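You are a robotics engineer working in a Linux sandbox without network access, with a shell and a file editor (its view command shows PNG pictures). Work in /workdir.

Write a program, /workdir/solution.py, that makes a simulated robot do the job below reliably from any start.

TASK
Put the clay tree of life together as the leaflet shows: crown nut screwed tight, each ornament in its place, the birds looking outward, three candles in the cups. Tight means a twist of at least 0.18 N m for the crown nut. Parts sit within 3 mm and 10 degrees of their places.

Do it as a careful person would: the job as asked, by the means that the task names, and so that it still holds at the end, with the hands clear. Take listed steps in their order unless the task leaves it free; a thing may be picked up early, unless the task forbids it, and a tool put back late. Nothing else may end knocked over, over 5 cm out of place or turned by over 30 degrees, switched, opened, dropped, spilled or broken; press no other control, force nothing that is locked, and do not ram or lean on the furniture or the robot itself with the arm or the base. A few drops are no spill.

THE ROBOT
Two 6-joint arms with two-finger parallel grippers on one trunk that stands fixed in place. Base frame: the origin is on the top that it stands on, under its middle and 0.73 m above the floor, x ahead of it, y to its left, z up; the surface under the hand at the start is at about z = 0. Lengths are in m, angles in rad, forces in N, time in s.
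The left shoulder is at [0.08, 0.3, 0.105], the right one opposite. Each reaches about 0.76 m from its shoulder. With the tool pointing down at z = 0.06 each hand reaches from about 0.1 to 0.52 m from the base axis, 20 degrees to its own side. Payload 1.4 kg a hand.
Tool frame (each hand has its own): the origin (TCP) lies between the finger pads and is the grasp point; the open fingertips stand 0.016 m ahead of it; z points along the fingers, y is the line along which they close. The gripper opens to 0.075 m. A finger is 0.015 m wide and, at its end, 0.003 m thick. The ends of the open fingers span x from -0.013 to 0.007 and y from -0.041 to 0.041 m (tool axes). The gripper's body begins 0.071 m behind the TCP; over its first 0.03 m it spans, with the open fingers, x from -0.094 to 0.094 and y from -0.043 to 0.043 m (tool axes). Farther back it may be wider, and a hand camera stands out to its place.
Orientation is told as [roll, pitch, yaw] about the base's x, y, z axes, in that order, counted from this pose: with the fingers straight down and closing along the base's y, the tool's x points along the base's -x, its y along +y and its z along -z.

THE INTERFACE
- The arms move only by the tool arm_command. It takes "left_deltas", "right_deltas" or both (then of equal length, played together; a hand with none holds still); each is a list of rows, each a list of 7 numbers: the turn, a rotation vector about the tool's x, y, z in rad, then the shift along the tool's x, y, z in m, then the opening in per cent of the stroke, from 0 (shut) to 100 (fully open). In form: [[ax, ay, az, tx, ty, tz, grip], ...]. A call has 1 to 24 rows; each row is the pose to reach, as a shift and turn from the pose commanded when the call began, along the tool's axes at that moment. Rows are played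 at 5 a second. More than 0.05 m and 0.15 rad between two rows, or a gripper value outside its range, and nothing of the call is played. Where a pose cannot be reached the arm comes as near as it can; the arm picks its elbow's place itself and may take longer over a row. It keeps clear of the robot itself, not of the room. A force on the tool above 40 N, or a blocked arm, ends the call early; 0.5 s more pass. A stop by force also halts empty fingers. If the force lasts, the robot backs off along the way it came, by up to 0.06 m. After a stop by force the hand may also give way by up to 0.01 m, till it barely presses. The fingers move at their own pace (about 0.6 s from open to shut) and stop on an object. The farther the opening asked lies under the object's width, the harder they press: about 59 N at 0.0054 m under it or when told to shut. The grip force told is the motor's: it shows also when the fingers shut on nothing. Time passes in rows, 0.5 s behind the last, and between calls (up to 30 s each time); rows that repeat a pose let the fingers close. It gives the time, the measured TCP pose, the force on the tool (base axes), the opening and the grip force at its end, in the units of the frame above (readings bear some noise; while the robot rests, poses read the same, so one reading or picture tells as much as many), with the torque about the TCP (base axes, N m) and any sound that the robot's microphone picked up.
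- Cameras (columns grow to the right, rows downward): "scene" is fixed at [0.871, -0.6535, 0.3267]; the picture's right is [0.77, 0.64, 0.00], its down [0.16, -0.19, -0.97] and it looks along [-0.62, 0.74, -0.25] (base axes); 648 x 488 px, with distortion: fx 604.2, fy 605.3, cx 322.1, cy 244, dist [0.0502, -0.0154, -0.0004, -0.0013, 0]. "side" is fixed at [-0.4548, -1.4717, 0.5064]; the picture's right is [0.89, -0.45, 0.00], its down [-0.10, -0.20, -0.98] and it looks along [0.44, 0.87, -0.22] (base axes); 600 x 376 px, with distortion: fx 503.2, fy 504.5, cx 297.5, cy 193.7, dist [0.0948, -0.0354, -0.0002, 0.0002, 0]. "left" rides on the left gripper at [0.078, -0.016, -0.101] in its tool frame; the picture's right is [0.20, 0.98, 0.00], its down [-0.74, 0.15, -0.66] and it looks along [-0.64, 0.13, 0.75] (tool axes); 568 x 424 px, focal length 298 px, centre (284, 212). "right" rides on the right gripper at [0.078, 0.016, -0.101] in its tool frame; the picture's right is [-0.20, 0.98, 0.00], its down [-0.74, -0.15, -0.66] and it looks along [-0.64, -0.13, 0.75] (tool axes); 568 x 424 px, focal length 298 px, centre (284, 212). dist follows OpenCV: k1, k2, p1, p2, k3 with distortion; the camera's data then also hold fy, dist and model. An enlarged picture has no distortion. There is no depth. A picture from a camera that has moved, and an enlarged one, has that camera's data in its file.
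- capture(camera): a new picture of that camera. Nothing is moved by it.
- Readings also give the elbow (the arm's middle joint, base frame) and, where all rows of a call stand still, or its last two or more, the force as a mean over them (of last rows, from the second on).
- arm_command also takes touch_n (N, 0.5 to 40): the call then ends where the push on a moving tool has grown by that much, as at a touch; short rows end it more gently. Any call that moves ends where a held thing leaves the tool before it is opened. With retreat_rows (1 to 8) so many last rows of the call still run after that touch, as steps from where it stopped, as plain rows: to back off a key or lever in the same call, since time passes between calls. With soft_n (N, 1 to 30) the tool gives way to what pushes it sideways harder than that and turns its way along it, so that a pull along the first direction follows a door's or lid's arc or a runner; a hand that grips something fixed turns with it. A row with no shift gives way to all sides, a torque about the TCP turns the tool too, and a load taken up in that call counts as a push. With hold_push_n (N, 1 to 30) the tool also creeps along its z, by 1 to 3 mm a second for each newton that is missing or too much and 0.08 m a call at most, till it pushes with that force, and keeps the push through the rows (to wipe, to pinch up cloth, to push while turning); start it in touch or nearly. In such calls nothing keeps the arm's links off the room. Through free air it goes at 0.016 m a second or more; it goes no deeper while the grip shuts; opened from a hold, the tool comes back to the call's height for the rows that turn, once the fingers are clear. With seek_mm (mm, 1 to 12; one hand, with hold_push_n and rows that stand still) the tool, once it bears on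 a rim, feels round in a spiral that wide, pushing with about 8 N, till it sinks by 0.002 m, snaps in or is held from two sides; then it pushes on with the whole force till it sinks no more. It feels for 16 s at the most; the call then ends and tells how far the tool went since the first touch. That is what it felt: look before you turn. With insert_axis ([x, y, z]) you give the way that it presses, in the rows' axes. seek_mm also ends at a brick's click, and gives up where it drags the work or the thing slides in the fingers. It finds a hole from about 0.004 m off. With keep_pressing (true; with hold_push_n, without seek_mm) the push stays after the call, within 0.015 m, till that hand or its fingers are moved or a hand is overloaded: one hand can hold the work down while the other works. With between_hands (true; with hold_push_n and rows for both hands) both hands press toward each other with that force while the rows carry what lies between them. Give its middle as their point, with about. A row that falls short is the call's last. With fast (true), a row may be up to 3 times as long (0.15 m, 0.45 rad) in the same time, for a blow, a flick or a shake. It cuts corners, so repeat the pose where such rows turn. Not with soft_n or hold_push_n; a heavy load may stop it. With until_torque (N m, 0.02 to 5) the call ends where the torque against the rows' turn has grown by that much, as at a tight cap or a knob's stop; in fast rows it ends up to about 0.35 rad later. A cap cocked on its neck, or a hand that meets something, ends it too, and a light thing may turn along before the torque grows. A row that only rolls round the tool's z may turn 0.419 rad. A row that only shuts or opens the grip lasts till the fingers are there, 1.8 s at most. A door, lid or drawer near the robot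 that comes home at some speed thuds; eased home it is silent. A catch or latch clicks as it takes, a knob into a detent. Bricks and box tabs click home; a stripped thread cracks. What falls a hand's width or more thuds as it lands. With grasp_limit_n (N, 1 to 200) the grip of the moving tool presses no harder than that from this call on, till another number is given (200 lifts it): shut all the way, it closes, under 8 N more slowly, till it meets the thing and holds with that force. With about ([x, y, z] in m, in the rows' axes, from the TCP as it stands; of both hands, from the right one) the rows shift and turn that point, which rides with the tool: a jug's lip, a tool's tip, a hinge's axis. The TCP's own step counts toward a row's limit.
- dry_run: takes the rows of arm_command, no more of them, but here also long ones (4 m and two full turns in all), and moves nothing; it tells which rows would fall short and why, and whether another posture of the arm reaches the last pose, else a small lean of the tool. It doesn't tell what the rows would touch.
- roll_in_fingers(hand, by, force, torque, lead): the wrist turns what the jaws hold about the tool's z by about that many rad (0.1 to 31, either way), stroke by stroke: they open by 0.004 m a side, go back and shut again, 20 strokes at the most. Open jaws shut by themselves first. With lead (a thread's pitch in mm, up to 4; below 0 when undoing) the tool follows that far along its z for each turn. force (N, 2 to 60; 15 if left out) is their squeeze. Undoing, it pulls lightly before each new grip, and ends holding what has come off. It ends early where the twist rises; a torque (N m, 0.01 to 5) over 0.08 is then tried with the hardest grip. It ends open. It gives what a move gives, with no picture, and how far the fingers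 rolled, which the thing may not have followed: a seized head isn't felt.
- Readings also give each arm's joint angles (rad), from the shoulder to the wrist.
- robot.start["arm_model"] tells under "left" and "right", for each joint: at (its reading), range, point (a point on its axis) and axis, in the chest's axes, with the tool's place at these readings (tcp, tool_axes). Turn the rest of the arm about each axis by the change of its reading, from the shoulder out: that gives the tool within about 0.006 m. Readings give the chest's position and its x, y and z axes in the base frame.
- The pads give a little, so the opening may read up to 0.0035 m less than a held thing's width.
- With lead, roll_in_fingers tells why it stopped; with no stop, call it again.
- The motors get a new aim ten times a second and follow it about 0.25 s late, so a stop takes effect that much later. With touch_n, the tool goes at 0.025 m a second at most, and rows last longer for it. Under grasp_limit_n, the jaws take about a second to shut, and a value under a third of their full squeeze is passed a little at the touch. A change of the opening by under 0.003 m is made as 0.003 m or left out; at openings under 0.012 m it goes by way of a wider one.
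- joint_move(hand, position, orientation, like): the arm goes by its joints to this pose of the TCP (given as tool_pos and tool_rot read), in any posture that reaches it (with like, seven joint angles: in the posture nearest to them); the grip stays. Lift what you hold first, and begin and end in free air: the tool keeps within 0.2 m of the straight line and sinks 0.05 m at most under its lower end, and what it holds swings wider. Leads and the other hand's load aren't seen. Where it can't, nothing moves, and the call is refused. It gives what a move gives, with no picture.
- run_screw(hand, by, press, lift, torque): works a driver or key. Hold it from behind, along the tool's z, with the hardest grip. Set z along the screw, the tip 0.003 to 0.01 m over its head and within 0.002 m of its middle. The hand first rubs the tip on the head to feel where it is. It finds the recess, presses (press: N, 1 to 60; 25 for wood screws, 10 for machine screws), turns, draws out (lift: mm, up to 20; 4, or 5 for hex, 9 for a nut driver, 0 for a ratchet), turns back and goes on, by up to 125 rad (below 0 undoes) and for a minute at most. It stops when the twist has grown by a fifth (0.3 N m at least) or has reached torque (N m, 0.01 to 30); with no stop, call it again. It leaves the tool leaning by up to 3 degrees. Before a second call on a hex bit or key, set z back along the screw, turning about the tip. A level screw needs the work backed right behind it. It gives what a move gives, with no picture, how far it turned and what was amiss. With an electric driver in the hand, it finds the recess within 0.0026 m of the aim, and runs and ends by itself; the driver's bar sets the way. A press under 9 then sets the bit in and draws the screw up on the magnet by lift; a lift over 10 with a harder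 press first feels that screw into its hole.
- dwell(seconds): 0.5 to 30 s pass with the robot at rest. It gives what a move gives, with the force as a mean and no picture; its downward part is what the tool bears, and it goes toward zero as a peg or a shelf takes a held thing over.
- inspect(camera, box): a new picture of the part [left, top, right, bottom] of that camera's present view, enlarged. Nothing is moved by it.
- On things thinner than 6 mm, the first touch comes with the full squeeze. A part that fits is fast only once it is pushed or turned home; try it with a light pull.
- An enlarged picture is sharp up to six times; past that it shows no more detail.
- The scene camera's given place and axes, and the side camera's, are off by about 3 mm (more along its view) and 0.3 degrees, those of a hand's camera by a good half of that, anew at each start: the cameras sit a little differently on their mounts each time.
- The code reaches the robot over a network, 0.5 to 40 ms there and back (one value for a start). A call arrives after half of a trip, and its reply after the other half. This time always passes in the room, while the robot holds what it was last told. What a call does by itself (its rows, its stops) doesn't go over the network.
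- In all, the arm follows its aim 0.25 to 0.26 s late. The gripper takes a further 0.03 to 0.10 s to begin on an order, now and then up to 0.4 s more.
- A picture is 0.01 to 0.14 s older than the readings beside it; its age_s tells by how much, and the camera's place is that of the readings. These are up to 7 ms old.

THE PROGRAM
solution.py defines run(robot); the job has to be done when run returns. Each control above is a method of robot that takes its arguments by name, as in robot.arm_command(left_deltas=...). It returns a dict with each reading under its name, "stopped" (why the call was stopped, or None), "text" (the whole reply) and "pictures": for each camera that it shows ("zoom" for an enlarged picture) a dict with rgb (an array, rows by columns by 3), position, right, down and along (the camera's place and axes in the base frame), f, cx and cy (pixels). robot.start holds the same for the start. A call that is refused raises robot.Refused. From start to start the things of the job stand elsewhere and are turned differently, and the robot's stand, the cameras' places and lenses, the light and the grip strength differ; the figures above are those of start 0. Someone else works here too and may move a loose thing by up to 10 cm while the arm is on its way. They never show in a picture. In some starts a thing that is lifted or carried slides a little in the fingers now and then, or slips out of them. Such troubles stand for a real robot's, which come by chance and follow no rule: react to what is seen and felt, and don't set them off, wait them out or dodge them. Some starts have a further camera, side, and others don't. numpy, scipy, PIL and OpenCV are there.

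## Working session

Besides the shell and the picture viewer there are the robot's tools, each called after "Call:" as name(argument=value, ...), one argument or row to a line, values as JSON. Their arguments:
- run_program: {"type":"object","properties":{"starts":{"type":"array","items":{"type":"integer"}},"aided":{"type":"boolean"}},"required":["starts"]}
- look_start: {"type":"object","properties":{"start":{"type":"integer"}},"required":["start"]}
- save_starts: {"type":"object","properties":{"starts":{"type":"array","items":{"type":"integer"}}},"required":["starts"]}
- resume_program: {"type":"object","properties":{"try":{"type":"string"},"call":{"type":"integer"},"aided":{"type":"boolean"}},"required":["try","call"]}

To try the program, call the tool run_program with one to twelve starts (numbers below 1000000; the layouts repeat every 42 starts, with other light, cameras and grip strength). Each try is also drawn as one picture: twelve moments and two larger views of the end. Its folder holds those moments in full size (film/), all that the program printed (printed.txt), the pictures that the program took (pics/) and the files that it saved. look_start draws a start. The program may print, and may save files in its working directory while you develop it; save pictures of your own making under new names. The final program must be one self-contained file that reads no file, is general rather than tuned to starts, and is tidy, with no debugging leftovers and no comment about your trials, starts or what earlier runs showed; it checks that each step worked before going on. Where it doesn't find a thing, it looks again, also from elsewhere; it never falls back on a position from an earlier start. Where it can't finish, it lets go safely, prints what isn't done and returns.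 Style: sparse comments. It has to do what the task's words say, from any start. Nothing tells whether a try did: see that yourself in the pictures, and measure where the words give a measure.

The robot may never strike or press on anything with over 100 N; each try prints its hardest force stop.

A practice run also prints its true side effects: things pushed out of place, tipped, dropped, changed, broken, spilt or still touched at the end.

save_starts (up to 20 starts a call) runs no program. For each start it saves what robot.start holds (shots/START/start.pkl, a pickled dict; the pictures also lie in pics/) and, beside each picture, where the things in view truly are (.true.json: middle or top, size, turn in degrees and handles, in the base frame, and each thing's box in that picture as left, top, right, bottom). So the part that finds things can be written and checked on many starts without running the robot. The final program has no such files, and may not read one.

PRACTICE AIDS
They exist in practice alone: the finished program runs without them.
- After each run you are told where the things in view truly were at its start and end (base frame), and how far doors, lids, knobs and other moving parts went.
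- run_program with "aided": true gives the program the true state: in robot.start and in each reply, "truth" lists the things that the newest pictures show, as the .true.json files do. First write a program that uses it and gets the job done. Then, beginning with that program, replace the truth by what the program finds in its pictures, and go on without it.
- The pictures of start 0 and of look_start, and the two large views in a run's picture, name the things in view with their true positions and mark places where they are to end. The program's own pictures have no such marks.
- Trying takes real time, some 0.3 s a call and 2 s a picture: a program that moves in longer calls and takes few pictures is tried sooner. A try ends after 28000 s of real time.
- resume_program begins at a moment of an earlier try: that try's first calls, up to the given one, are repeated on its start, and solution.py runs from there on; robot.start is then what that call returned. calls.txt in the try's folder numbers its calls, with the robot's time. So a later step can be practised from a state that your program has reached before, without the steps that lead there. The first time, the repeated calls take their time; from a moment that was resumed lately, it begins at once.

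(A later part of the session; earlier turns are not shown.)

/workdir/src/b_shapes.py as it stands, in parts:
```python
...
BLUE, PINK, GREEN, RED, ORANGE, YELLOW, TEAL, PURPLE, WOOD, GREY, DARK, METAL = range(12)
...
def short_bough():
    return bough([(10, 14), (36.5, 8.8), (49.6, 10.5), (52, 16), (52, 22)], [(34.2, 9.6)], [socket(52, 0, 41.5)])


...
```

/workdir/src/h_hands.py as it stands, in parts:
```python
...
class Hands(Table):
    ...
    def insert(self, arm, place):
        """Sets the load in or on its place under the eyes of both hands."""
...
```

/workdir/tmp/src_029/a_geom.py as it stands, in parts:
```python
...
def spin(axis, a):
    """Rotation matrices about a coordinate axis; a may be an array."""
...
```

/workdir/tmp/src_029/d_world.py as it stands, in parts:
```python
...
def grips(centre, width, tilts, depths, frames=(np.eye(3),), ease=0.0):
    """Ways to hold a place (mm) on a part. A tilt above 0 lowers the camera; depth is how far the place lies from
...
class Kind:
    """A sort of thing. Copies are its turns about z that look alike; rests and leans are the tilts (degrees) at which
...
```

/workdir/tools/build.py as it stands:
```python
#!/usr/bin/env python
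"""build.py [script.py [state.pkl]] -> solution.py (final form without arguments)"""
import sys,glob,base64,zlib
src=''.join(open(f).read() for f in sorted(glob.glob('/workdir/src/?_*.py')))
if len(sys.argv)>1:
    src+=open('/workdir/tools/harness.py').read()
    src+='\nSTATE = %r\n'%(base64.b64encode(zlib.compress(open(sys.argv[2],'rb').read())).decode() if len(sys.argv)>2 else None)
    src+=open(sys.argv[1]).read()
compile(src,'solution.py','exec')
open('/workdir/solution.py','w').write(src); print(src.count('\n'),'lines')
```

```bash
cd /workdir; python - <<'E'
import sys; sys.path.insert(0,'tools'); from ed import sub
sub('d','''        Kind("short bough", short_bough(), BLUE, 1, 2, leans=(90,), holds=grips((0, 0, 14), 33.2, steep, (5, 9)), squeeze=40),''',
'''        Kind("short bough", short_bough(), BLUE, 1, 2, leans=(90,), squeeze=40, holds=grips((0, 0, 14), 33.2, steep, (5, 9))
             + grips((52, 0, 33), 14.7, range(-60, 61, 20), (6,), spin(2, np.radians(range(0, 360, 45))), 2.0)),''')
E
python tools/build.py tmp/empty.py; (python tools/offline.py 13 > tmp/o13.txt 2>&1 &) ; python tools/offline.py 21 > tmp/o21.txt 2>&1; sleep 15; tail -n 4 tmp/o13.txt tmp/o21.txt | cut -c1-400; for s in 13 21; do grep -n "carry\|!!\|  stand \|post 1\|stroke" tmp/off$s/log.txt | cut -c1-170; done
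```

```text
2576 lines
==> tmp/o13.txt <==
EVENTS [('grip', 'foot', np.float64(-0.0)), ('table', 'foot', np.float64(-0.0034)), ('grip', 'pomegranate', np.float64(-0.1)), ('seated', 'pomegranate', [0.1, 0.1, -1.0]), ('grip', 'pomegranate', np.float64(-0.1)), ('seated', 'pomegranate', [0.2, 0.0, -0.9]), ('grip', 'cactus', np.float64(-0.0)), ('seated', 'cactus', [0.0, 0.3, -0.7]), ('grip', 'cactus', np.float64(0.0)), ('seated', 'cactus', [-0.
HITS 0 []
start 13 sim 884 calls 536 pics 373 real 138
RESULT 13 FAIL ['long bough', 'pink flower', 'orange flower', 'bead', 'short bough', 'crown nut', 'teal bird', 'yellow bird', 'top candle', 'left candle', 'right candle'] False

==> tmp/o21.txt <==
EVENTS [('grip', 'foot', np.float64(0.1)), ('table', 'foot', np.float64(-0.0031)), ('grip', 'pomegranate', np.float64(0.1)), ('seated', 'pomegranate', [-0.2, 0.1, -1.0]), ('grip', 'pomegranate', np.float64(0.4)), ('seated', 'pomegranate', [-0.5, 0.2, -1.1]), ('grip', 'cactus', np.float64(0.2)), ('seated', 'cactus', [-0.0, 0.1, -1.0]), ('grip', 'cactus', np.float64(-0.2)), ('table', 'cactus', np.fl
HITS 0 []
start 21 sim 907 calls 546 pics 382 real 142
RESULT 21 FAIL ['long bough', 'pink flower', 'orange flower', 'bead', 'short bough', 'crown nut', 'teal bird', 'yellow bird', 'top candle', 'left candle', 'right candle'] False
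93:  stand [ 339.  -346.1   -0. ] -103 -> [ 348. -276.   -0.] -75
95:  carry foot [ 339.  -346.1   74.5] tilt 0 right cost 0.76 w 9.000000000000002 in part 20 on table 20 -> foot [ 348. -276.   -0.] [call 113 t 143 real 34]
125:  carry pomegranate [164.3 -78.6  22. ] tilt 0 right cost 1.07 w 28.0 in part 0 on table 0 -> front left pomegranate [ 299.4 -251.3   21.6] [call 149 t 204 real 39]
155:  carry pomegranate [121.6 -24.5  22. ] tilt 0 right cost 1.18 w 28.0 in part 0 on table 0 -> front right pomegranate [ 318.2 -320.8   21.6] [call 174 t 227 real 42]
185:  carry cactus [109.8 104.4  27.1] tilt 0 right cost 1.04 w 24.5 in part 10 on table 10 -> back left cactus [ 378.5 -229.9   21.6] [call 202 t 259 real 45]
215:  carry cactus [ 82.5 -96.1  27.1] tilt 0 right cost 1.23 w 24.5 in part 10 on table 10 -> back right cactus [ 397.3 -299.3   21.6] [call 230 t 292 real 49]
245:  carry long bough [462.5  18.3  31.4] tilt 0 left cost 13.74 w 7.0 in part 40 on table 40 -> free spot [469.2   5.2   0. ] [call 257 t 321 real 53]
259:  carry long bough [468.6   4.6  31.4] tilt 0 left cost 12.48 w 7.0 in part 30 on table 30 -> free spot [393.8 120.7   0. ] [call 274 t 338 real 55]
273:  carry long bough [394.  120.9  31.4] tilt 0 left cost 12.5 w 7.0 in part 30 on table 30 -> free spot [ 203.7 -193.3    0. ] [call 290 t 353 real 57]
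287:  carry long bough [ 204.1 -193.    31.4] tilt 0 right cost 12.29 w 7.0 in part 10 on table 10 -> free spot [ 192.4 -328.9    0. ] [call 306 t 367 real 60]
301:  carry long bough [ 192.9 -329.    31.4] tilt 0 right cost 12.74 w 7.0 in part 0 on table 0 -> free spot [ 165.6 -341.4    0. ] [call 324 t 395 real 64]
315:  carry long bough [ 165.7 -341.5   31.4] tilt 0 right cost 12.75 w 7.0 in part 0 on table 0 -> free spot [ 181.6 -377.3    0. ] [call 340 t 407 real 66]
329:  carry long bough [ 181.2 -377.5   31.4] tilt 0 right cost 12.4 w 7.0 in part 10 on table 10 -> free spot [ 207.7 -370.2    0. ] [call 356 t 420 real 68]
343:  carry long bough [ 207.8 -370.6   31.4] tilt 0 right cost 13.12 w 7.0 in part 10 on table 10 -> free spot [ 188.7 -381.5    0. ] [call 372 t 432 real 70]
357:  carry long bough [ 188.6 -382.    31.4] tilt 0 right cost 12.58 w 7.0 in part 10 on table 10 -> free spot [ 199.6 -371.2    0. ] [call 388 t 444 real 72]
371:  carry long bough [ 199.6 -371.3   31.4] tilt 0 right cost 12.73 w 7.0 in part 10 on table 10 -> free spot [ 180.9 -360.2    0. ] [call 404 t 456 real 74]
385:  carry long bough [ 181.1 -360.4   31.4] tilt 0 right cost 13.2 w 7.0 in part 10 on table 10 -> free spot [ 205.  -386.8    0. ] [call 420 t 468 real 76]
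399:  carry long bough [ 205.  -386.7   31.4] tilt 0 right cost 12.64 w 7.0 in part 10 on table 10 -> free spot [ 168.3 -352.5    0. ] [call 436 t 481 real 78]
413:  carry long bough [ 168.4 -352.8   31.3] tilt 0 right cost 12.64 w 7.0 in part 0 on table 0 -> free spot [ 169.4 -334.3    0. ] [call 452 t 493 real 80]
427:  carry long bough [ 169.7 -334.5   31.4] tilt 0 right cost 12.51 w 7.0 in part 0 on table 0 -> free spot [ 186.5 -349.7    0. ] [call 468 t 505 real 82]
441:  carry long bough [ 186.5 -349.9   31.4] tilt 0 right cost 12.34 w 7.0 in part 10 on table 10 -> free spot [ 196.5 -362.3    0. ] [call 484 t 517 real 83]
455:  carry long bough [ 196.6 -362.1   31.4] tilt 0 right cost 12.88 w 7.0 in part 0 on table 0 -> free spot [ 167.  -340.2    0. ] [call 500 t 530 real 85]
469:  carry long bough [ 167.2 -340.3   31.4] tilt 0 right cost 12.65 w 7.0 in part 0 on table 0 -> free spot [ 212.2 -361.     0. ] [call 516 t 542 real 87]
483:  carry long bough [ 212.4 -361.    31.3] tilt 0 right cost 13.01 w 7.0 in part 10 on table 10 -> free spot [ 198.1 -379.4    0. ] [call 533 t 562 real 93]
497:  carry long bough [ 198.7 -379.5   31.4] tilt 0 right cost 13.01 w 7.0 in part 10 on table 10 -> free spot [ 202.2 -381.7    0. ] [call 550 t 580 real 95]
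511:  carry long bough [ 202.5 -381.2   31.4] tilt 0 right cost 13.18 w 7.0 in part 10 on table 10 -> free spot [ 178.1 -384.2    0. ] [call 566 t 592 real 97]
525:  carry long bough [ 178.1 -384.2   31.4] tilt 0 right cost 12.59 w 7.0 in part 10 on table 10 -> free spot [ 180.6 -324.9    0. ] [call 582 t 604 real 99]
539:  carry long bough [ 180.7 -325.1   31.4] tilt 0 right cost 13.13 w 7.0 in part 10 on table 10 -> free spot [ 160.6 -381.5    0. ] [call 598 t 616 real 101]
553:  carry long bough [ 160.6 -381.4   31.4] tilt 0 right cost 12.93 w 7.0 in part 0 on table 0 -> free spot [ 179.1 -328.6    0. ] [call 614 t 629 real 103]
567:  carry long bough [ 179.5 -328.7   31.4] tilt 0 right cost 13.39 w 7.0 in part 0 on table 0 -> free spot [ 206.2 -338.4    0. ] [call 630 t 641 real 105]
581:  carry long bough [ 206.4 -338.7   31.4] tilt 0 right cost 12.34 w 7.0 in part 10 on table 10 -> free spot [ 190.8 -354.3    0. ] [call 646 t 654 real 107]
595:  carry long bough [ 191.  -354.3   31.4] tilt 0 right cost 12.58 w 7.0 in part 30 on table 30 -> free spot [283.4 129.3   0. ] [call 662 t 666 real 108]
609:  carry long bough [283.5 129.3  31.4] tilt 0 left cost 12.28 w 7.0 in part 20 on table 20 -> free spot [429.9 107.4   0. ] [call 678 t 683 real 112]
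623:  carry long bough [429.6 107.2  31.3] tilt 0 left cost 11.97 w 7.0 in part 20 on table 20 -> free spot [288.6 126.8   0. ] [call 695 t 702 real 114]
637:  carry long bough [289.  127.   31.4] tilt 0 right cost 13.54 w 7.0 in part 30 on table 30 -> free spot [ 200.3 -390.     0. ] [call 711 t 714 real 116]
651:  carry long bough [ 200.7 -390.4   31.4] tilt 0 right cost 12.68 w 7.0 in part 10 on table 10 -> free spot [ 197.5 -316.2    0. ] [call 728 t 736 real 118]
665:  carry long bough [ 197.8 -316.3   31.4] tilt 0 right cost 13.39 w 7.0 in part 10 on table 10 -> free spot [ 208.9 -323.9    0. ] [call 744 t 749 real 120]
679:  carry long bough [ 209.3 -323.4   31.4] tilt 0 right cost 12.25 w 7.0 in part 10 on table 10 -> free spot [ 187.6 -327.6    0. ] [call 760 t 762 real 122]
693:  carry long bough [ 187.9 -327.9   31.4] tilt 0 right cost 12.62 w 7.0 in part 10 on table 10 -> free spot [ 230.  -361.6    0. ] [call 776 t 774 real 124]
707:  carry long bough [ 230.2 -361.7   31.4] tilt 0 right cost 12.68 w 7.0 in part 10 on table 10 -> free spot [ 221.9 -371.7    0. ] [call 792 t 786 real 126]
721:  carry long bough [ 221.9 -371.6   31.4] tilt 0 right cost 12.99 w 7.0 in part 10 on table 10 -> free spot [ 151.3 -363.1    0. ] [call 808 t 798 real 127]
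735:  carry long bough [ 151.1 -363.4   31.4] tilt 0 right cost 12.33 w 7.0 in part 10 on table 10 -> free spot [ 198.4 -322.5    0. ] [call 824 t 811 real 129]
749:  carry long bough [ 198.5 -322.9   31.4] tilt 0 right cost 12.51 w 7.0 in part 0 on table 0 -> free spot [ 186.5 -326.1    0. ] [call 840 t 823 real 131]
763:  carry long bough [ 186.9 -326.    31.4] tilt 0 right cost 12.33 w 7.0 in part 0 on table 0 -> free spot [ 191.7 -329.3    0. ] [call 856 t 836 real 133]
777:  carry long bough [ 191.9 -329.6   31.4] tilt 0 right cost 12.37 w 7.0 in part 30 on table 30 -> free spot [292.5 135.    0. ] [call 872 t 848 real 135]
791:  carry long bough [293.1 134.7  31.4] tilt 0 right cost 12.86 w 7.0 in part 30 on table 30 -> free spot [ 179.6 -355.7    0. ] [call 888 t 865 real 138]
87:  stand [ 296.3 -382.    -0. ] -130 -> [ 372. -336.   -0.] -90
89:  carry foot [ 296.3 -382.    74.5] tilt 0 right cost 0.96 w 9.000000000000002 in part 20 on table 20 -> foot [ 372. -336.   -0.] [call 109 t 143 real 33]
119:  carry pomegranate [ 198.3 -219.5   22. ] tilt 0 right cost 1.28 w 28.0 in part 0 on table 0 -> front left pomegranate [ 330.9 -299.7   21.6] [call 146 t 211 real 39
149:  carry pomegranate [ 483.8 -267.5   22. ] tilt 0 right cost 1.84 w 28.0 in part 0 on table 0 -> front right pomegranate [ 331.1 -371.7   21.6] [call 171 t 235 real 4
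179:  carry cactus [ 109.4 -104.4   27.1] tilt 0 right cost 1.15 w 24.5 in part 10 on table 10 -> back left cactus [ 412.9 -299.5   21.6] [call 198 t 268 real 44]
209:  carry cactus [ 479.1 -111.7   12.8] tilt 91 right cost 6.89 w 34.0 in part 91 on table 30 -> free spot [400.7 -68.1  13.3] [call 225 t 299 real 58]
226:  carry cactus [405.2 -94.6  12.8] tilt 91 right cost 2.78 w 24.5 in part 60 on table 31 -> back right cactus [ 413.1 -371.5   21.6] [call 247 t 325 real 61]
256:  carry long bough [555.1 -26.4  31.4] tilt 0 right cost 18.46 w 7.0 in part 40 on table 40 -> free spot [ 218.3 -395.5    0. ] [call 273 t 354 real 65]
270:  carry long bough [ 218.3 -395.7   31.4] tilt 0 right cost 15.69 w 7.0 in part 10 on table 10 -> free spot [ 162.8 -396.7    0. ] [call 291 t 380 real 71]
284:  carry long bough [ 162.7 -396.6   31.4] tilt 0 right cost 15.61 w 7.0 in part 10 on table 10 -> free spot [ 169.6 -394.9    0. ] [call 307 t 395 real 72]
298:  carry long bough [ 169.6 -394.8   31.3] tilt 0 right cost 15.55 w 7.0 in part 10 on table 10 -> free spot [ 172.1 -409.8    0. ] [call 323 t 407 real 74]
312:  carry long bough [ 172.6 -409.6   31.4] tilt 0 right cost 15.7 w 7.0 in part 10 on table 10 -> free spot [ 160.8 -399.3    0. ] [call 339 t 419 real 76]
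326:  carry long bough [ 160.8 -399.3   31.4] tilt 0 right cost 15.45 w 7.0 in part 10 on table 10 -> free spot [ 217.1 -402.1    0. ] [call 355 t 432 real 77]
340:  carry orange flower [ 443.  -451.1   17.7] tilt 0 right cost 6.21 w 29.500000000000004 in part 30 on table 30 -> free spot [445.9  39.3   1.6] [call 371 t 444 real 
357:  carry bead [ 214.6 -576.5   18. ] tilt 0 right cost 4.18 w 34.0 in part 20 on table 20 -> free spot [430.4 -87.7   0. ] [call 392 t 468 real 85]
371:  carry long bough [ 216.9 -401.8   31.4] tilt 0 right cost 15.53 w 7.0 in part 10 on table 10 -> free spot [ 207.2 -406.9    0. ] [call 409 t 491 real 86]
385:  carry long bough [ 207.6 -406.7   31.4] tilt 0 right cost 15.58 w 7.0 in part 10 on table 10 -> free spot [ 185.4 -401.4    0. ] [call 425 t 507 real 88]
399:  carry long bough [ 184.9 -401.4   31.4] tilt 0 right cost 15.45 w 7.0 in part 10 on table 10 -> free spot [ 214.  -387.8    0. ] [call 441 t 519 real 90]
413:  carry long bough [ 214.1 -387.9   31.4] tilt 0 right cost 15.56 w 7.0 in part 10 on table 10 -> free spot [ 224.8 -415.3    0. ] [call 457 t 531 real 92]
427:  carry long bough [ 225.  -415.    31.4] tilt 0 right cost 15.65 w 7.0 in part 10 on table 10 -> free spot [ 205.3 -430.7    0. ] [call 473 t 543 real 93]
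441:  carry long bough [ 205.5 -430.6   31.4] tilt 0 right cost 15.6 w 7.0 in part 10 on table 10 -> free spot [ 192.8 -413.9    0. ] [call 489 t 556 real 95]
455:  carry long bough [ 193.1 -413.8   31.4] tilt 0 right cost 15.5 w 7.0 in part 10 on table 10 -> free spot [ 212.7 -385.8    0. ] [call 505 t 568 real 97]
469:  carry long bough [ 212.6 -385.6   31.4] tilt 0 right cost 15.5 w 7.0 in part 10 on table 10 -> free spot [ 221.  -397.8    0. ] [call 521 t 581 real 99]
483:  carry long bough [ 220.7 -397.7   31.4] tilt 0 right cost 15.63 w 7.0 in part 10 on table 10 -> free spot [ 159.2 -384.5    0. ] [call 537 t 593 real 100]
497:  carry long bough [ 159.2 -384.5   31.4] tilt 0 right cost 15.45 w 7.0 in part 10 on table 10 -> free spot [ 199.2 -416.5    0. ] [call 553 t 606 real 102]
511:  carry long bough [ 198.9 -416.    31.4] tilt 0 right cost 16.51 w 7.0 in part 20 on table 20 -> free spot [ 296.4 -496.8    0. ] [call 569 t 618 real 104]
525:  carry long bough [ 296.4 -496.9   31.4] tilt 0 right cost 15.83 w 7.0 in part 20 on table 20 -> free spot [ 209.7 -399.6    0. ] [call 585 t 632 real 105]
539:  carry long bough [ 209.1 -399.2   31.4] tilt 0 right cost 15.68 w 7.0 in part 10 on table 10 -> free spot [ 156.9 -409.5    0. ] [call 601 t 646 real 107]
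553:  carry long bough [ 156.8 -409.5   31.4] tilt 0 right cost 15.54 w 7.0 in part 10 on table 10 -> free spot [ 187.1 -400.3    0. ] [call 617 t 659 real 108]
567:  carry long bough [ 187.3 -400.1   31.4] tilt 0 right cost 15.48 w 7.0 in part 10 on table 10 -> free spot [ 223.3 -391.3    0. ] [call 633 t 671 real 110]
581:  carry long bough [ 223.6 -391.6   31.4] tilt 0 right cost 15.57 w 7.0 in part 10 on table 10 -> free spot [ 197.4 -420.1    0. ] [call 649 t 684 real 111]
595:  carry long bough [ 197.8 -420.6   31.4] tilt 0 right cost 15.61 w 7.0 in part 10 on table 10 -> free spot [ 202.1 -417.2    0. ] [call 665 t 696 real 113]
609:  carry long bough [ 202.  -417.1   31.4] tilt 0 right cost 15.56 w 7.0 in part 10 on table 10 -> free spot [ 214.4 -404.1    0. ] [call 681 t 708 real 115]
623:  carry long bough [ 214.3 -403.7   31.4] tilt 0 right cost 15.59 w 7.0 in part 10 on table 10 -> free spot [ 190.2 -388.4    0. ] [call 697 t 720 real 116]
637:  carry long bough [ 190.  -388.3   31.4] tilt 0 right cost 15.51 w 7.0 in part 10 on table 10 -> free spot [ 180.9 -414.4    0. ] [call 713 t 733 real 118]
651:  carry long bough [ 180.9 -414.2   31.4] tilt 0 right cost 15.59 w 7.0 in part 10 on table 10 -> free spot [ 172.6 -422.7    0. ] [call 729 t 745 real 119]
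665:  carry long bough [ 172.4 -423.1   31.4] tilt 0 right cost 15.6 w 7.0 in part 10 on table 10 -> free spot [ 182.8 -401.1    0. ] [call 745 t 757 real 121]
679:  carry long bough [ 182.7 -400.9   31.4] tilt 0 right cost 15.49 w 7.0 in part 10 on table 10 -> free spot [ 220.6 -401.7    0. ] [call 761 t 769 real 123]
693:  carry long bough [ 220.6 -401.7   31.4] tilt 0 right cost 15.58 w 7.0 in part 10 on table 10 -> free spot [ 186.4 -423.5    0. ] [call 777 t 782 real 124]
707:  carry long bough [ 186.5 -424.    31.4] tilt 0 right cost 15.6 w 7.0 in part 10 on table 10 -> free spot [ 199.  -402.9    0. ] [call 793 t 794 real 126]
721:  carry long bough [ 198.8 -403.1   31.4] tilt 0 right cost 15.58 w 7.0 in part 10 on table 10 -> free spot [ 181.5 -415.9    0. ] [call 809 t 807 real 127]
735:  carry long bough [ 181.4 -416.3   31.4] tilt 0 right cost 15.7 w 7.0 in part 10 on table 10 -> free spot [ 203.2 -421.1    0. ] [call 825 t 819 real 129]
749:  carry long bough [ 203.3 -421.1   31.4] tilt 0 right cost 15.62 w 7.0 in part 10 on table 10 -> free spot [ 164.5 -407.9    0. ] [call 842 t 837 real 132]
763:  carry long bough [ 164.3 -407.8   31.4] tilt 0 right cost 15.48 w 7.0 in part 10 on table 10 -> free spot [ 206.6 -388.4    0. ] [call 859 t 855 real 138]
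777:  carry long bough [ 206.6 -388.1   31.4] tilt 0 right cost 15.49 w 7.0 in part 10 on table 10 -> free spot [ 222.4 -402.     0. ] [call 875 t 867 real 140]
791:  carry long bough [ 222.4 -401.6   31.4] tilt 0 right cost 15.52 w 7.0 in part 10 on table 10 -> free spot [ 219.2 -397.6    0. ] [call 891 t 880 real 141]
805:  carry long bough [ 219.1 -397.8   31.4] tilt 0 right cost 15.53 w 7.0 in part 10 on table 10 -> free spot [ 202.  -392.2    0. ] [call 907 t 892 real 143]
```

```bash
cd /workdir && wc -l src/*.py && cat src/i_job.py
```

```text
   184 src/a_geom.py
   163 src/b_shapes.py
   387 src/c_vision.py
   237 src/d_world.py
   204 src/e_arm.py
   124 src/f_plan.py
   379 src/g_eyes.py
   428 src/h_hands.py
   349 src/i_job.py
  2455 total


# ---------------------------------------------------------------- the job

Leg = namedtuple("Leg", "cost arm thing grasp width end")


def leaflet_steps(kinds):
    """The leaflet's steps (mm). The foot's -y is its front and its -x the left."""
    def step(name, kind, host, at, depth, yaw=0.0):
        steps.append(Place(name, kinds[kind], pose(spin(2, yaw), np.array(at) * MM), host, depth * MM))
        return steps[-1]

    steps = []
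    base = step("foot", "foot", None, (0, 0, 0), 0)
    sides = (("left", -1), ("right", 1))
    for kind, row, y in (("pomegranate", "front", -41), ("cactus", "back", 41)):
        for side, s in sides:
            step(f"{row} {side} {kind}", kind, base, (36 * s, y, 21.6), 15.3)
    long = step("long bough", "long bough", base, (0, 0, 50.5), 98.5)
    for kind, (side, s) in zip(("pink flower", "orange flower"), sides):
        step(kind, kind, long, (90 * s, 0, 18.5), 15.3)
    middle = step("bead", "bead", base, (0, 0, 76.3), 72.7)
    short = step("short bough", "short bough", base, (0, 0, 112.2), 36.8)
    crown = step("crown nut", "crown nut", base, (0, 0, 144), 5)
    for low, high in ((long, middle), (middle, short), (short, crown)):
        low.above, high.below = high, low
    for kind, (side, s) in zip(("teal bird", "yellow bird"), sides):
        step(kind, kind, short, (52 * s, 0, 26.5), 15, np.pi * (s < 0))
    step("top candle", "candle", crown, (0, 0, 18), 16)
    for side, s in sides:
        step(f"{side} candle", "candle", long, (135 * s, 0, 38), 16)
    return steps


class Job(Hands):
    """Chooses the acts, and takes stock after a trouble."""

    def __init__(self, robot):
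        super().__init__(robot)
        self.steps = leaflet_steps(self.kinds)
        self.named = {place.name: place for place in self.steps}
        self.kit = [place.kind for place in self.steps]
        self.surveyed = self.stand_chosen = self.tight = self.reviewed = False
        self.turns = Counter()

    def loose(self):
        return [t for t in self.things if t.host is None and t is not self.foot]

    def ghosts(self, before=None):
        """The parts that are still to come, up to a place."""
        return [Thing(p.kind, p.pose) for p in itertools.takewhile(lambda p: p is not before, self.steps) if not p.part]

    def swept(self):
        """Where the long bough may get to when the tree turns along with the nut."""
        place = self.named["long bough"]
        return [Thing(place.kind, swivelled(place.pose, -a * DEG)) for a in (15, 30, 45) if not self.tight]

    def free_spots(self, thing, count):
        """Random poses on the table, away from everything and from the tree to come, and how unwelcome each is."""
        kind, rng = thing.kind, self.rng
        lays, laid = map(np.array, zip(*kind.lays, (kind.resting(thing.pose[:3, :3]), 6.5)))
        pick = rng.integers(len(lays), size=20 * count)
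        at = rng.uniform([0.13, -0.5, 0], [0.48, 0.5, 0], (len(pick), 3))
        spots = pose(spin(2, rng.uniform(0, 2 * np.pi, len(pick))), at) @ lays[pick]
        ghosts = [g for g in self.ghosts() + self.swept() if thing is not self.foot]
        X = apply(spots, kind.balls[::3])
        free = (distances(self.standing(thing) + ghosts, X, 0.0) > 0.032) & (beyond(self.yard, X).max(1) < 0.01)
        free = np.flatnonzero(free)[:count]
        crowd = 0.04 - distances([t for t in self.loose() if t is not thing], at[free, None], 0.05)
        return spots[free], laid[pick[free]] + 15 * crowd

    def route(self, thing, place, direct, batches, without=()):
        """The first leg of the cheapest way to a place: straight there, or to a spot from where it goes on better."""
        kind, things = thing.kind, self.obstacles(thing, *without)
        ways, extra = place.ways()
        later = things + self.ghosts(place)
        holds = kind.holds + (kind.spare_holds(thing.pose) if batches and thing.pose[2, 2] < 0.9 else [])
        unease = self.unease(holds)
        taking = np.min([[self.costs(arm, holds, thing.pose @ kind.copies, away, things) for arm in self.arms]
                         for away in self.exits(thing)], 0)
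        take = taking.min(2) + unease + self.whim((2, 1))
        put = np.array([(self.costs(arm, holds, ways, place.rise * EZ, later) + extra).min(1) for arm in self.arms])
        put += [[self.unwatched(arm, place.pose[:3, 3]) * bool(place.on)] for arm in self.arms]
        put[:, len(kind.holds):] = np.inf
        wanted = np.isfinite(np.minimum(take, put))
        totals, ends = [take + put + (0 if direct else np.inf)], [place]
        for _ in range(batches * bool(np.isfinite(take.min()))):
            spots, laid = self.free_spots(thing, 40)
            poses = (spots[:, None] @ kind.copies).reshape(-1, 4, 4)
            there = np.array([self.costs(arm, holds, poses, 0.025 * EZ, later, w) for arm, w in zip(self.arms, wanted)])
            there = there.reshape(*take.shape, len(spots), len(kind.copies)).min(3)
            onward = (there + (put + unease)[..., None]).min((0, 1))
            onward = np.minimum(onward, 9 + 2 * there.min(1).clip(0, 2).sum(0))
            totals += list(np.moveaxis(take[..., None] + there + onward + laid + 1.0, 2, 0))
            ends += [Place("free spot", kind, spot) for spot in spots]
            if np.min(totals) < 6.5:
                break
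        k, a, g = np.unravel_index(np.argmin(totals), np.shape(totals))
        return Leg(totals[k][a, g], self.arms[a], thing, kind.copies[np.argmin(taking[a, g])] @ holds[g].grasp, holds[g].width, ends[k])

    def carry(self, leg):
        self.take(leg.arm, leg.thing, leg.grasp, leg.width)
        if leg.end.on is None:
            self.set_down(leg.arm, leg.end)
            return self.seek(0.06)
        for tries_left in (2, 1, 0):
            try:
                return self.insert(leg.arm, leg.end)
            except Trouble as trouble:
                if not (leg.arm.load and tries_left) or isinstance(trouble, NoWay):
                    raise
            self.withdraw(leg.arm)
            self.find_foot()
            self.look_at_load(leg.arm)

    def shut_in(self, thing, ghost):
        """Whether a part to come would touch a loose thing or keep the hands from it."""
        def access(things):
            return min(self.costs(arm, thing.kind.holds, thing.pose @ thing.kind.copies, 0.025 * EZ, things).min() for arm in self.arms)

        if norm(thing.centre - ghost.centre) > thing.kind.radius + ghost.kind.radius + 0.1:
            return False
        if distances([ghost], thing.balls[None], 0.0)[0] < 0.006 + 0.12 * ghost.kind.radius:
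            return True
        rest = self.fixed() + [t for t in self.things if t.host or t is self.foot and t.kind is not ghost.kind]
        cost = access(rest + [ghost])
        return cost > 2.5 and cost > access(rest) + 1

    def move_aside(self, things):
        """Moves the first of the things that can be moved; tells whether there was one."""
        for thing in things:
            leg = self.route(thing, next(p for p in self.steps[::-1] if p.kind is thing.kind), False, 3)
            if np.isfinite(leg.cost):
                self.carry(leg)
                return True
        return False

    def fill(self, place):
        """Makes one move toward filling a place."""
        if not any(t.kind is place.kind for t in self.things if t.host is None):
            self.seek(0.45)
        parts, ghost = [t for t in self.things if t.kind is place.kind and t.host is None], Thing(place.kind, place.pose)
        others = [t for t in self.loose() if t not in parts]
        if not parts:
            raise Trouble(f"no {place.kind.name} is to be found")
        if self.move_aside(t for t in others if self.shut_in(t, ghost)):
            return
        if any(distances([ghost], t.balls[None], 0.0)[0] < 0.002 for t in others):
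            raise NoWay("a thing that cannot be moved is in the way")
        for batches, enough in ((0, 4.5), (4, np.inf)):
            leg = min((self.route(t, place, True, batches) for t in parts), key=lambda leg: leg.cost)
            if leg.cost < enough:
                return self.carry(leg)
        near = sorted(others, key=lambda t: min(norm(t.centre - u.centre) for u in parts + [ghost]) - t.kind.radius)[:4]
        for without in [[t] for t in near] + [near]:
            if any(np.isfinite(self.route(t, place, True, 2, without).cost) for t in parts) and self.move_aside(without):
                return
        for thing in parts:
            self.forget(thing)
        raise NoWay(f"the {place.kind.name} cannot be reached")

    def choose_stand(self):
        """Where the foot is to stand: facing the robot, handy for both arms, with little to be cleared away."""
        grid = np.mgrid[0.18:0.42:0.012, -0.42:0.421:0.012, -120:-59:15].reshape(3, -1).T
        facing = pose(spin(2, -np.pi / 2))
        stands = np.concatenate([[self.foot.kind.like(self.foot.pose, facing)], pose(spin(2, grid[:, 2] * DEG), grid * [1, 1, 0])])
        x, y, moved = stands[:, 0, 3], stands[:, 1, 3], np.arange(len(stands)) > 0
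        cost = ((x - 0.3) / 0.11) ** 4 + np.hypot(y, 0.1) / 0.08 + ((heading(stands) + np.pi / 2) / 0.7) ** 2 + moved + self.whim(len(x))
        cost += 15 * np.maximum(0.35 - cdist(stands[:, :3, 3], list(BASE.values())).min(1), 0)
        base, boughs = apply(stands, np.zeros((1, 3)) + 0.01 * EZ), apply(stands, np.outer(np.linspace(-0.14, 0.14, 9), EX) + 0.075 * EZ)
        rim = base + np.c_[disc(0, 0, 0.074, 24), np.zeros(24)]
        cost += 50 * moved * (distances(self.fixed(), rim, 0.0) < 0.012) + 50 * (distances(self.fixed(), boughs, 0.025) < 0.015)
        cost += 40 * (0.04 - distances([t for t in self.fixed() if "rack" not in t.kind.name], boughs, 0.11)).clip(0.0)
        cost += 100 * np.maximum(beyond(self.yard, np.hstack([rim, boughs])).max(1) - 0.01, 0)
        for thing in self.loose():
            upright = thing.kind.pinned and thing.pose[2, 2] > 0.9
            local = apply(inv(stands), thing.balls[::4])
            in_way = moved & (np.linalg.norm(local[..., :2], axis=-1).min(1) < 0.095)
            for yaw, name in ((0, "long bough"), (-30, "crown nut")):
                if self.kit.index(thing.kind) > self.steps.index(self.named[name]):
                    in_way |= (np.abs(local @ spin(2, yaw * DEG))[..., :2] < [0.18, 0.045]).all(2).any(1)
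            cost += (0.8 + 1.2 * upright) * in_way
        self.steps[0].seat, self.stand_chosen = stands[np.argmin(cost)], True

    def stand_foot(self, place):
        if not self.stand_chosen:
            self.choose_stand()
        off = gap(self.foot.kind.like(self.foot.pose, place.pose), place.pose)
        if norm(off[3:]) > 0.015 or abs(off[2]) > 0.15:
            return self.fill(place)
        self.move(self.foot, levelled(self.foot.kind.like(self.foot.pose, place.pose), self.foot.kind.centre / 4))
        if norm(self.foot.pose[:3, 3] - self.arms[0].sightings[-1][3][:3, 3]) > 0.04:
            self.learn_both(3)
        place.part = self.foot

    def screw(self, place):
        if not self.move_aside(t for t in self.loose() if any(self.shut_in(t, ghost) for ghost in self.swept())):
            self.tighten(place)
            self.tight = True

    def straighten(self, place):
        self.turns[place] += 1
        self.face(place)

    def check(self, place, trusted=True):
        """Looks at a placed part from up to three sides. One that is not on its seat counts as loose or lost."""
        thing, tried = place.part, []
        for arm in sorted(self.arms * 2, key=lambda arm: self.rng.random())[:3]:
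            self.park(self.other(arm))
            Q, rays = self.viewpoints(arm, thing.centre, 0.18, 0.45, [thing], (10, 55))
            cost = 0.3 * np.linalg.norm((Q - arm.q) * JOINT_EFFORT, axis=1) + sum(3 * rays @ ray for ray, _ in tried)
            if len(Q) and self.visit(arm, Q[np.argmin(cost)]):
                good, fit = self.sits(self.sight([arm], place, thing, True), place)
                if good:
                    return
                tried.append((rays[np.argmin(cost)], fit))
        if tried or not trusted:
            thing.host, plain = None, [fit for _, fit in tried if fit.score > 0.55]
            if plain:
                self.move(thing, max(plain, key=lambda fit: fit.score).pose)
            else:
                self.forget(thing)
            for p in self.steps:
                if p.part and p.part.carried_by(thing):
                    p.part = None

    def review(self, _):
        """Looks the finished tree over with both hands, and more closely at what stays in doubt."""
        doubtful, middle = self.steps[1:], self.foot.centre + 0.03 * EZ
        for arm in self.arms:
            self.park(self.other(arm))
            Q, rays = self.viewpoints(arm, middle, 0.3, 0.45, self.things, (25, 55))
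            cost = 0.3 * np.linalg.norm((Q - arm.q) * JOINT_EFFORT, axis=1) + 2 * np.abs(rays @ self.foot.pose[:3, 0])
            if len(Q) and self.visit(arm, Q[np.argmin(cost)]):
                view = self.look(arm, np.vstack([p.part.points for p in self.steps]), 0.01)
                doubtful = [p for p in doubtful if not self.sits([view], p)[0]]
        for place in doubtful:
            if place.part:
                self.check(place)
        self.reviewed = self.next_task()[0] == self.review

    # ------------------------------------------------------------ after a trouble

    def withdraw(self, arm):
        """Takes an arm home, with its load if it has one, and sets its command anew."""
        if arm.load and distances(self.standing(arm.load), arm.load.balls[None], 0.0)[0] < 0.004:
            self.bear(arm, arm.load.pose, self.rise_for(arm.load))
        self.travel(arm, arm.home)
        arm.jump(arm.home)
        self.follow_up(arm, True)

    def lay_aside(self, arm):
        spots, laid = self.free_spots(arm.load, 300)
        poses = (spots[:, None] @ arm.load.kind.copies).reshape(-1, 4, 4)
        cost = self.holding_costs(arm, poses, 0.025).reshape(len(spots), -1).min(1) + laid
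        self.set_down(arm, Place("free spot", arm.load.kind, spots[np.argmin(cost)]))

    def seek(self, spread):
        """Looks for what is lost: first in the places where it may have dropped in, then on the table."""
        if not self.missing():
            return
        near = self.lost_at
        for place in self.steps[1:]:
            if place.way is not None and not place.part and place.on.part and place.kind in self.missing():
                place.part = Thing(place.kind, place.pose @ place.way)
                place.part.host = place.on.part
                self.things.append(place.part)
                self.check(place, False)
        self.shades = self.ghosts() if self.steps[0].part else []
        try:
            with self.wary(0.085):
                self.search(near, spread)
        finally:
            self.shades = []
        self.fence_in()

    def recover(self, place):
        """Frees the hands, then finds again the foot, the part last worked on and whatever is lost."""
        with self.wary(0.085):
            for arm in sorted(self.arms, key=lambda arm: arm.load is not None):
                self.withdraw(arm)
        self.find_foot()
        for arm in self.arms:
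            if arm.load:
                self.lay_aside(arm)
        if place.on and place.part:
            self.check(place)
        if self.surveyed:
            self.seek(0.12)
        self.stand_chosen = False

    # ------------------------------------------------------------ the course of the work

    def begin(self, _):
        for arm in self.arms:
            arm.jump(arm.home)
        self.survey()
        self.surveyed = True

    def next_task(self):
        if not self.surveyed:
            return self.begin, self.steps[0]
        for place in self.steps:
            if not place.part:
                return (self.fill if place.on else self.stand_foot), place
            if place is self.named["crown nut"] and not self.tight:
                return self.screw, place
            free_to_turn = self.turns[place] < 8 if place.above is None else self.turns[place] < 2 and not place.above.part
            if place.on and free_to_turn and abs(place.askew) > 4.5 * DEG:
                return self.straighten, place
        return self.review, self.steps[0]

    def work(self):
        """Works through the steps, trying other ways after a trouble, till all is done or it has been tried enough."""
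        acts, troubles, shaken = Counter(), Counter(), None
        while not self.reviewed and sum(troubles.values()) < 50:
            task, place = (self.recover, shaken) if shaken else self.next_task()
            acts[place] += 1
            if acts[place] > 40 or troubles[place] > 12:
                break
            self.failures = troubles[place]
            try:
                task(place)
                shaken = None
            except (Trouble, self.robot.Refused) as trouble:
                print(f"{place.name}: {trouble}")
                troubles[place] += 1
                shaken = place

    def finish(self):
        """Lets go of what is still held, takes the hands away and tells what is not done."""
        for arm in self.arms:
            with suppress(Trouble, self.robot.Refused):
                if arm.load:
                    self.lay_aside(arm)
            with suppress(Trouble, self.robot.Refused):
                self.park(arm)
        left = [p.name for p in self.steps if not p.part or p.on and abs(p.askew) > 10 * DEG]
        left += ["tightening the crown nut"] * (not self.tight)
        print("Not done: " + ", ".join(left) if left else "The tree of life is put together.")


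def run(robot):
    job = Job(robot)
    try:
        job.work()
    finally:
        job.finish()
```

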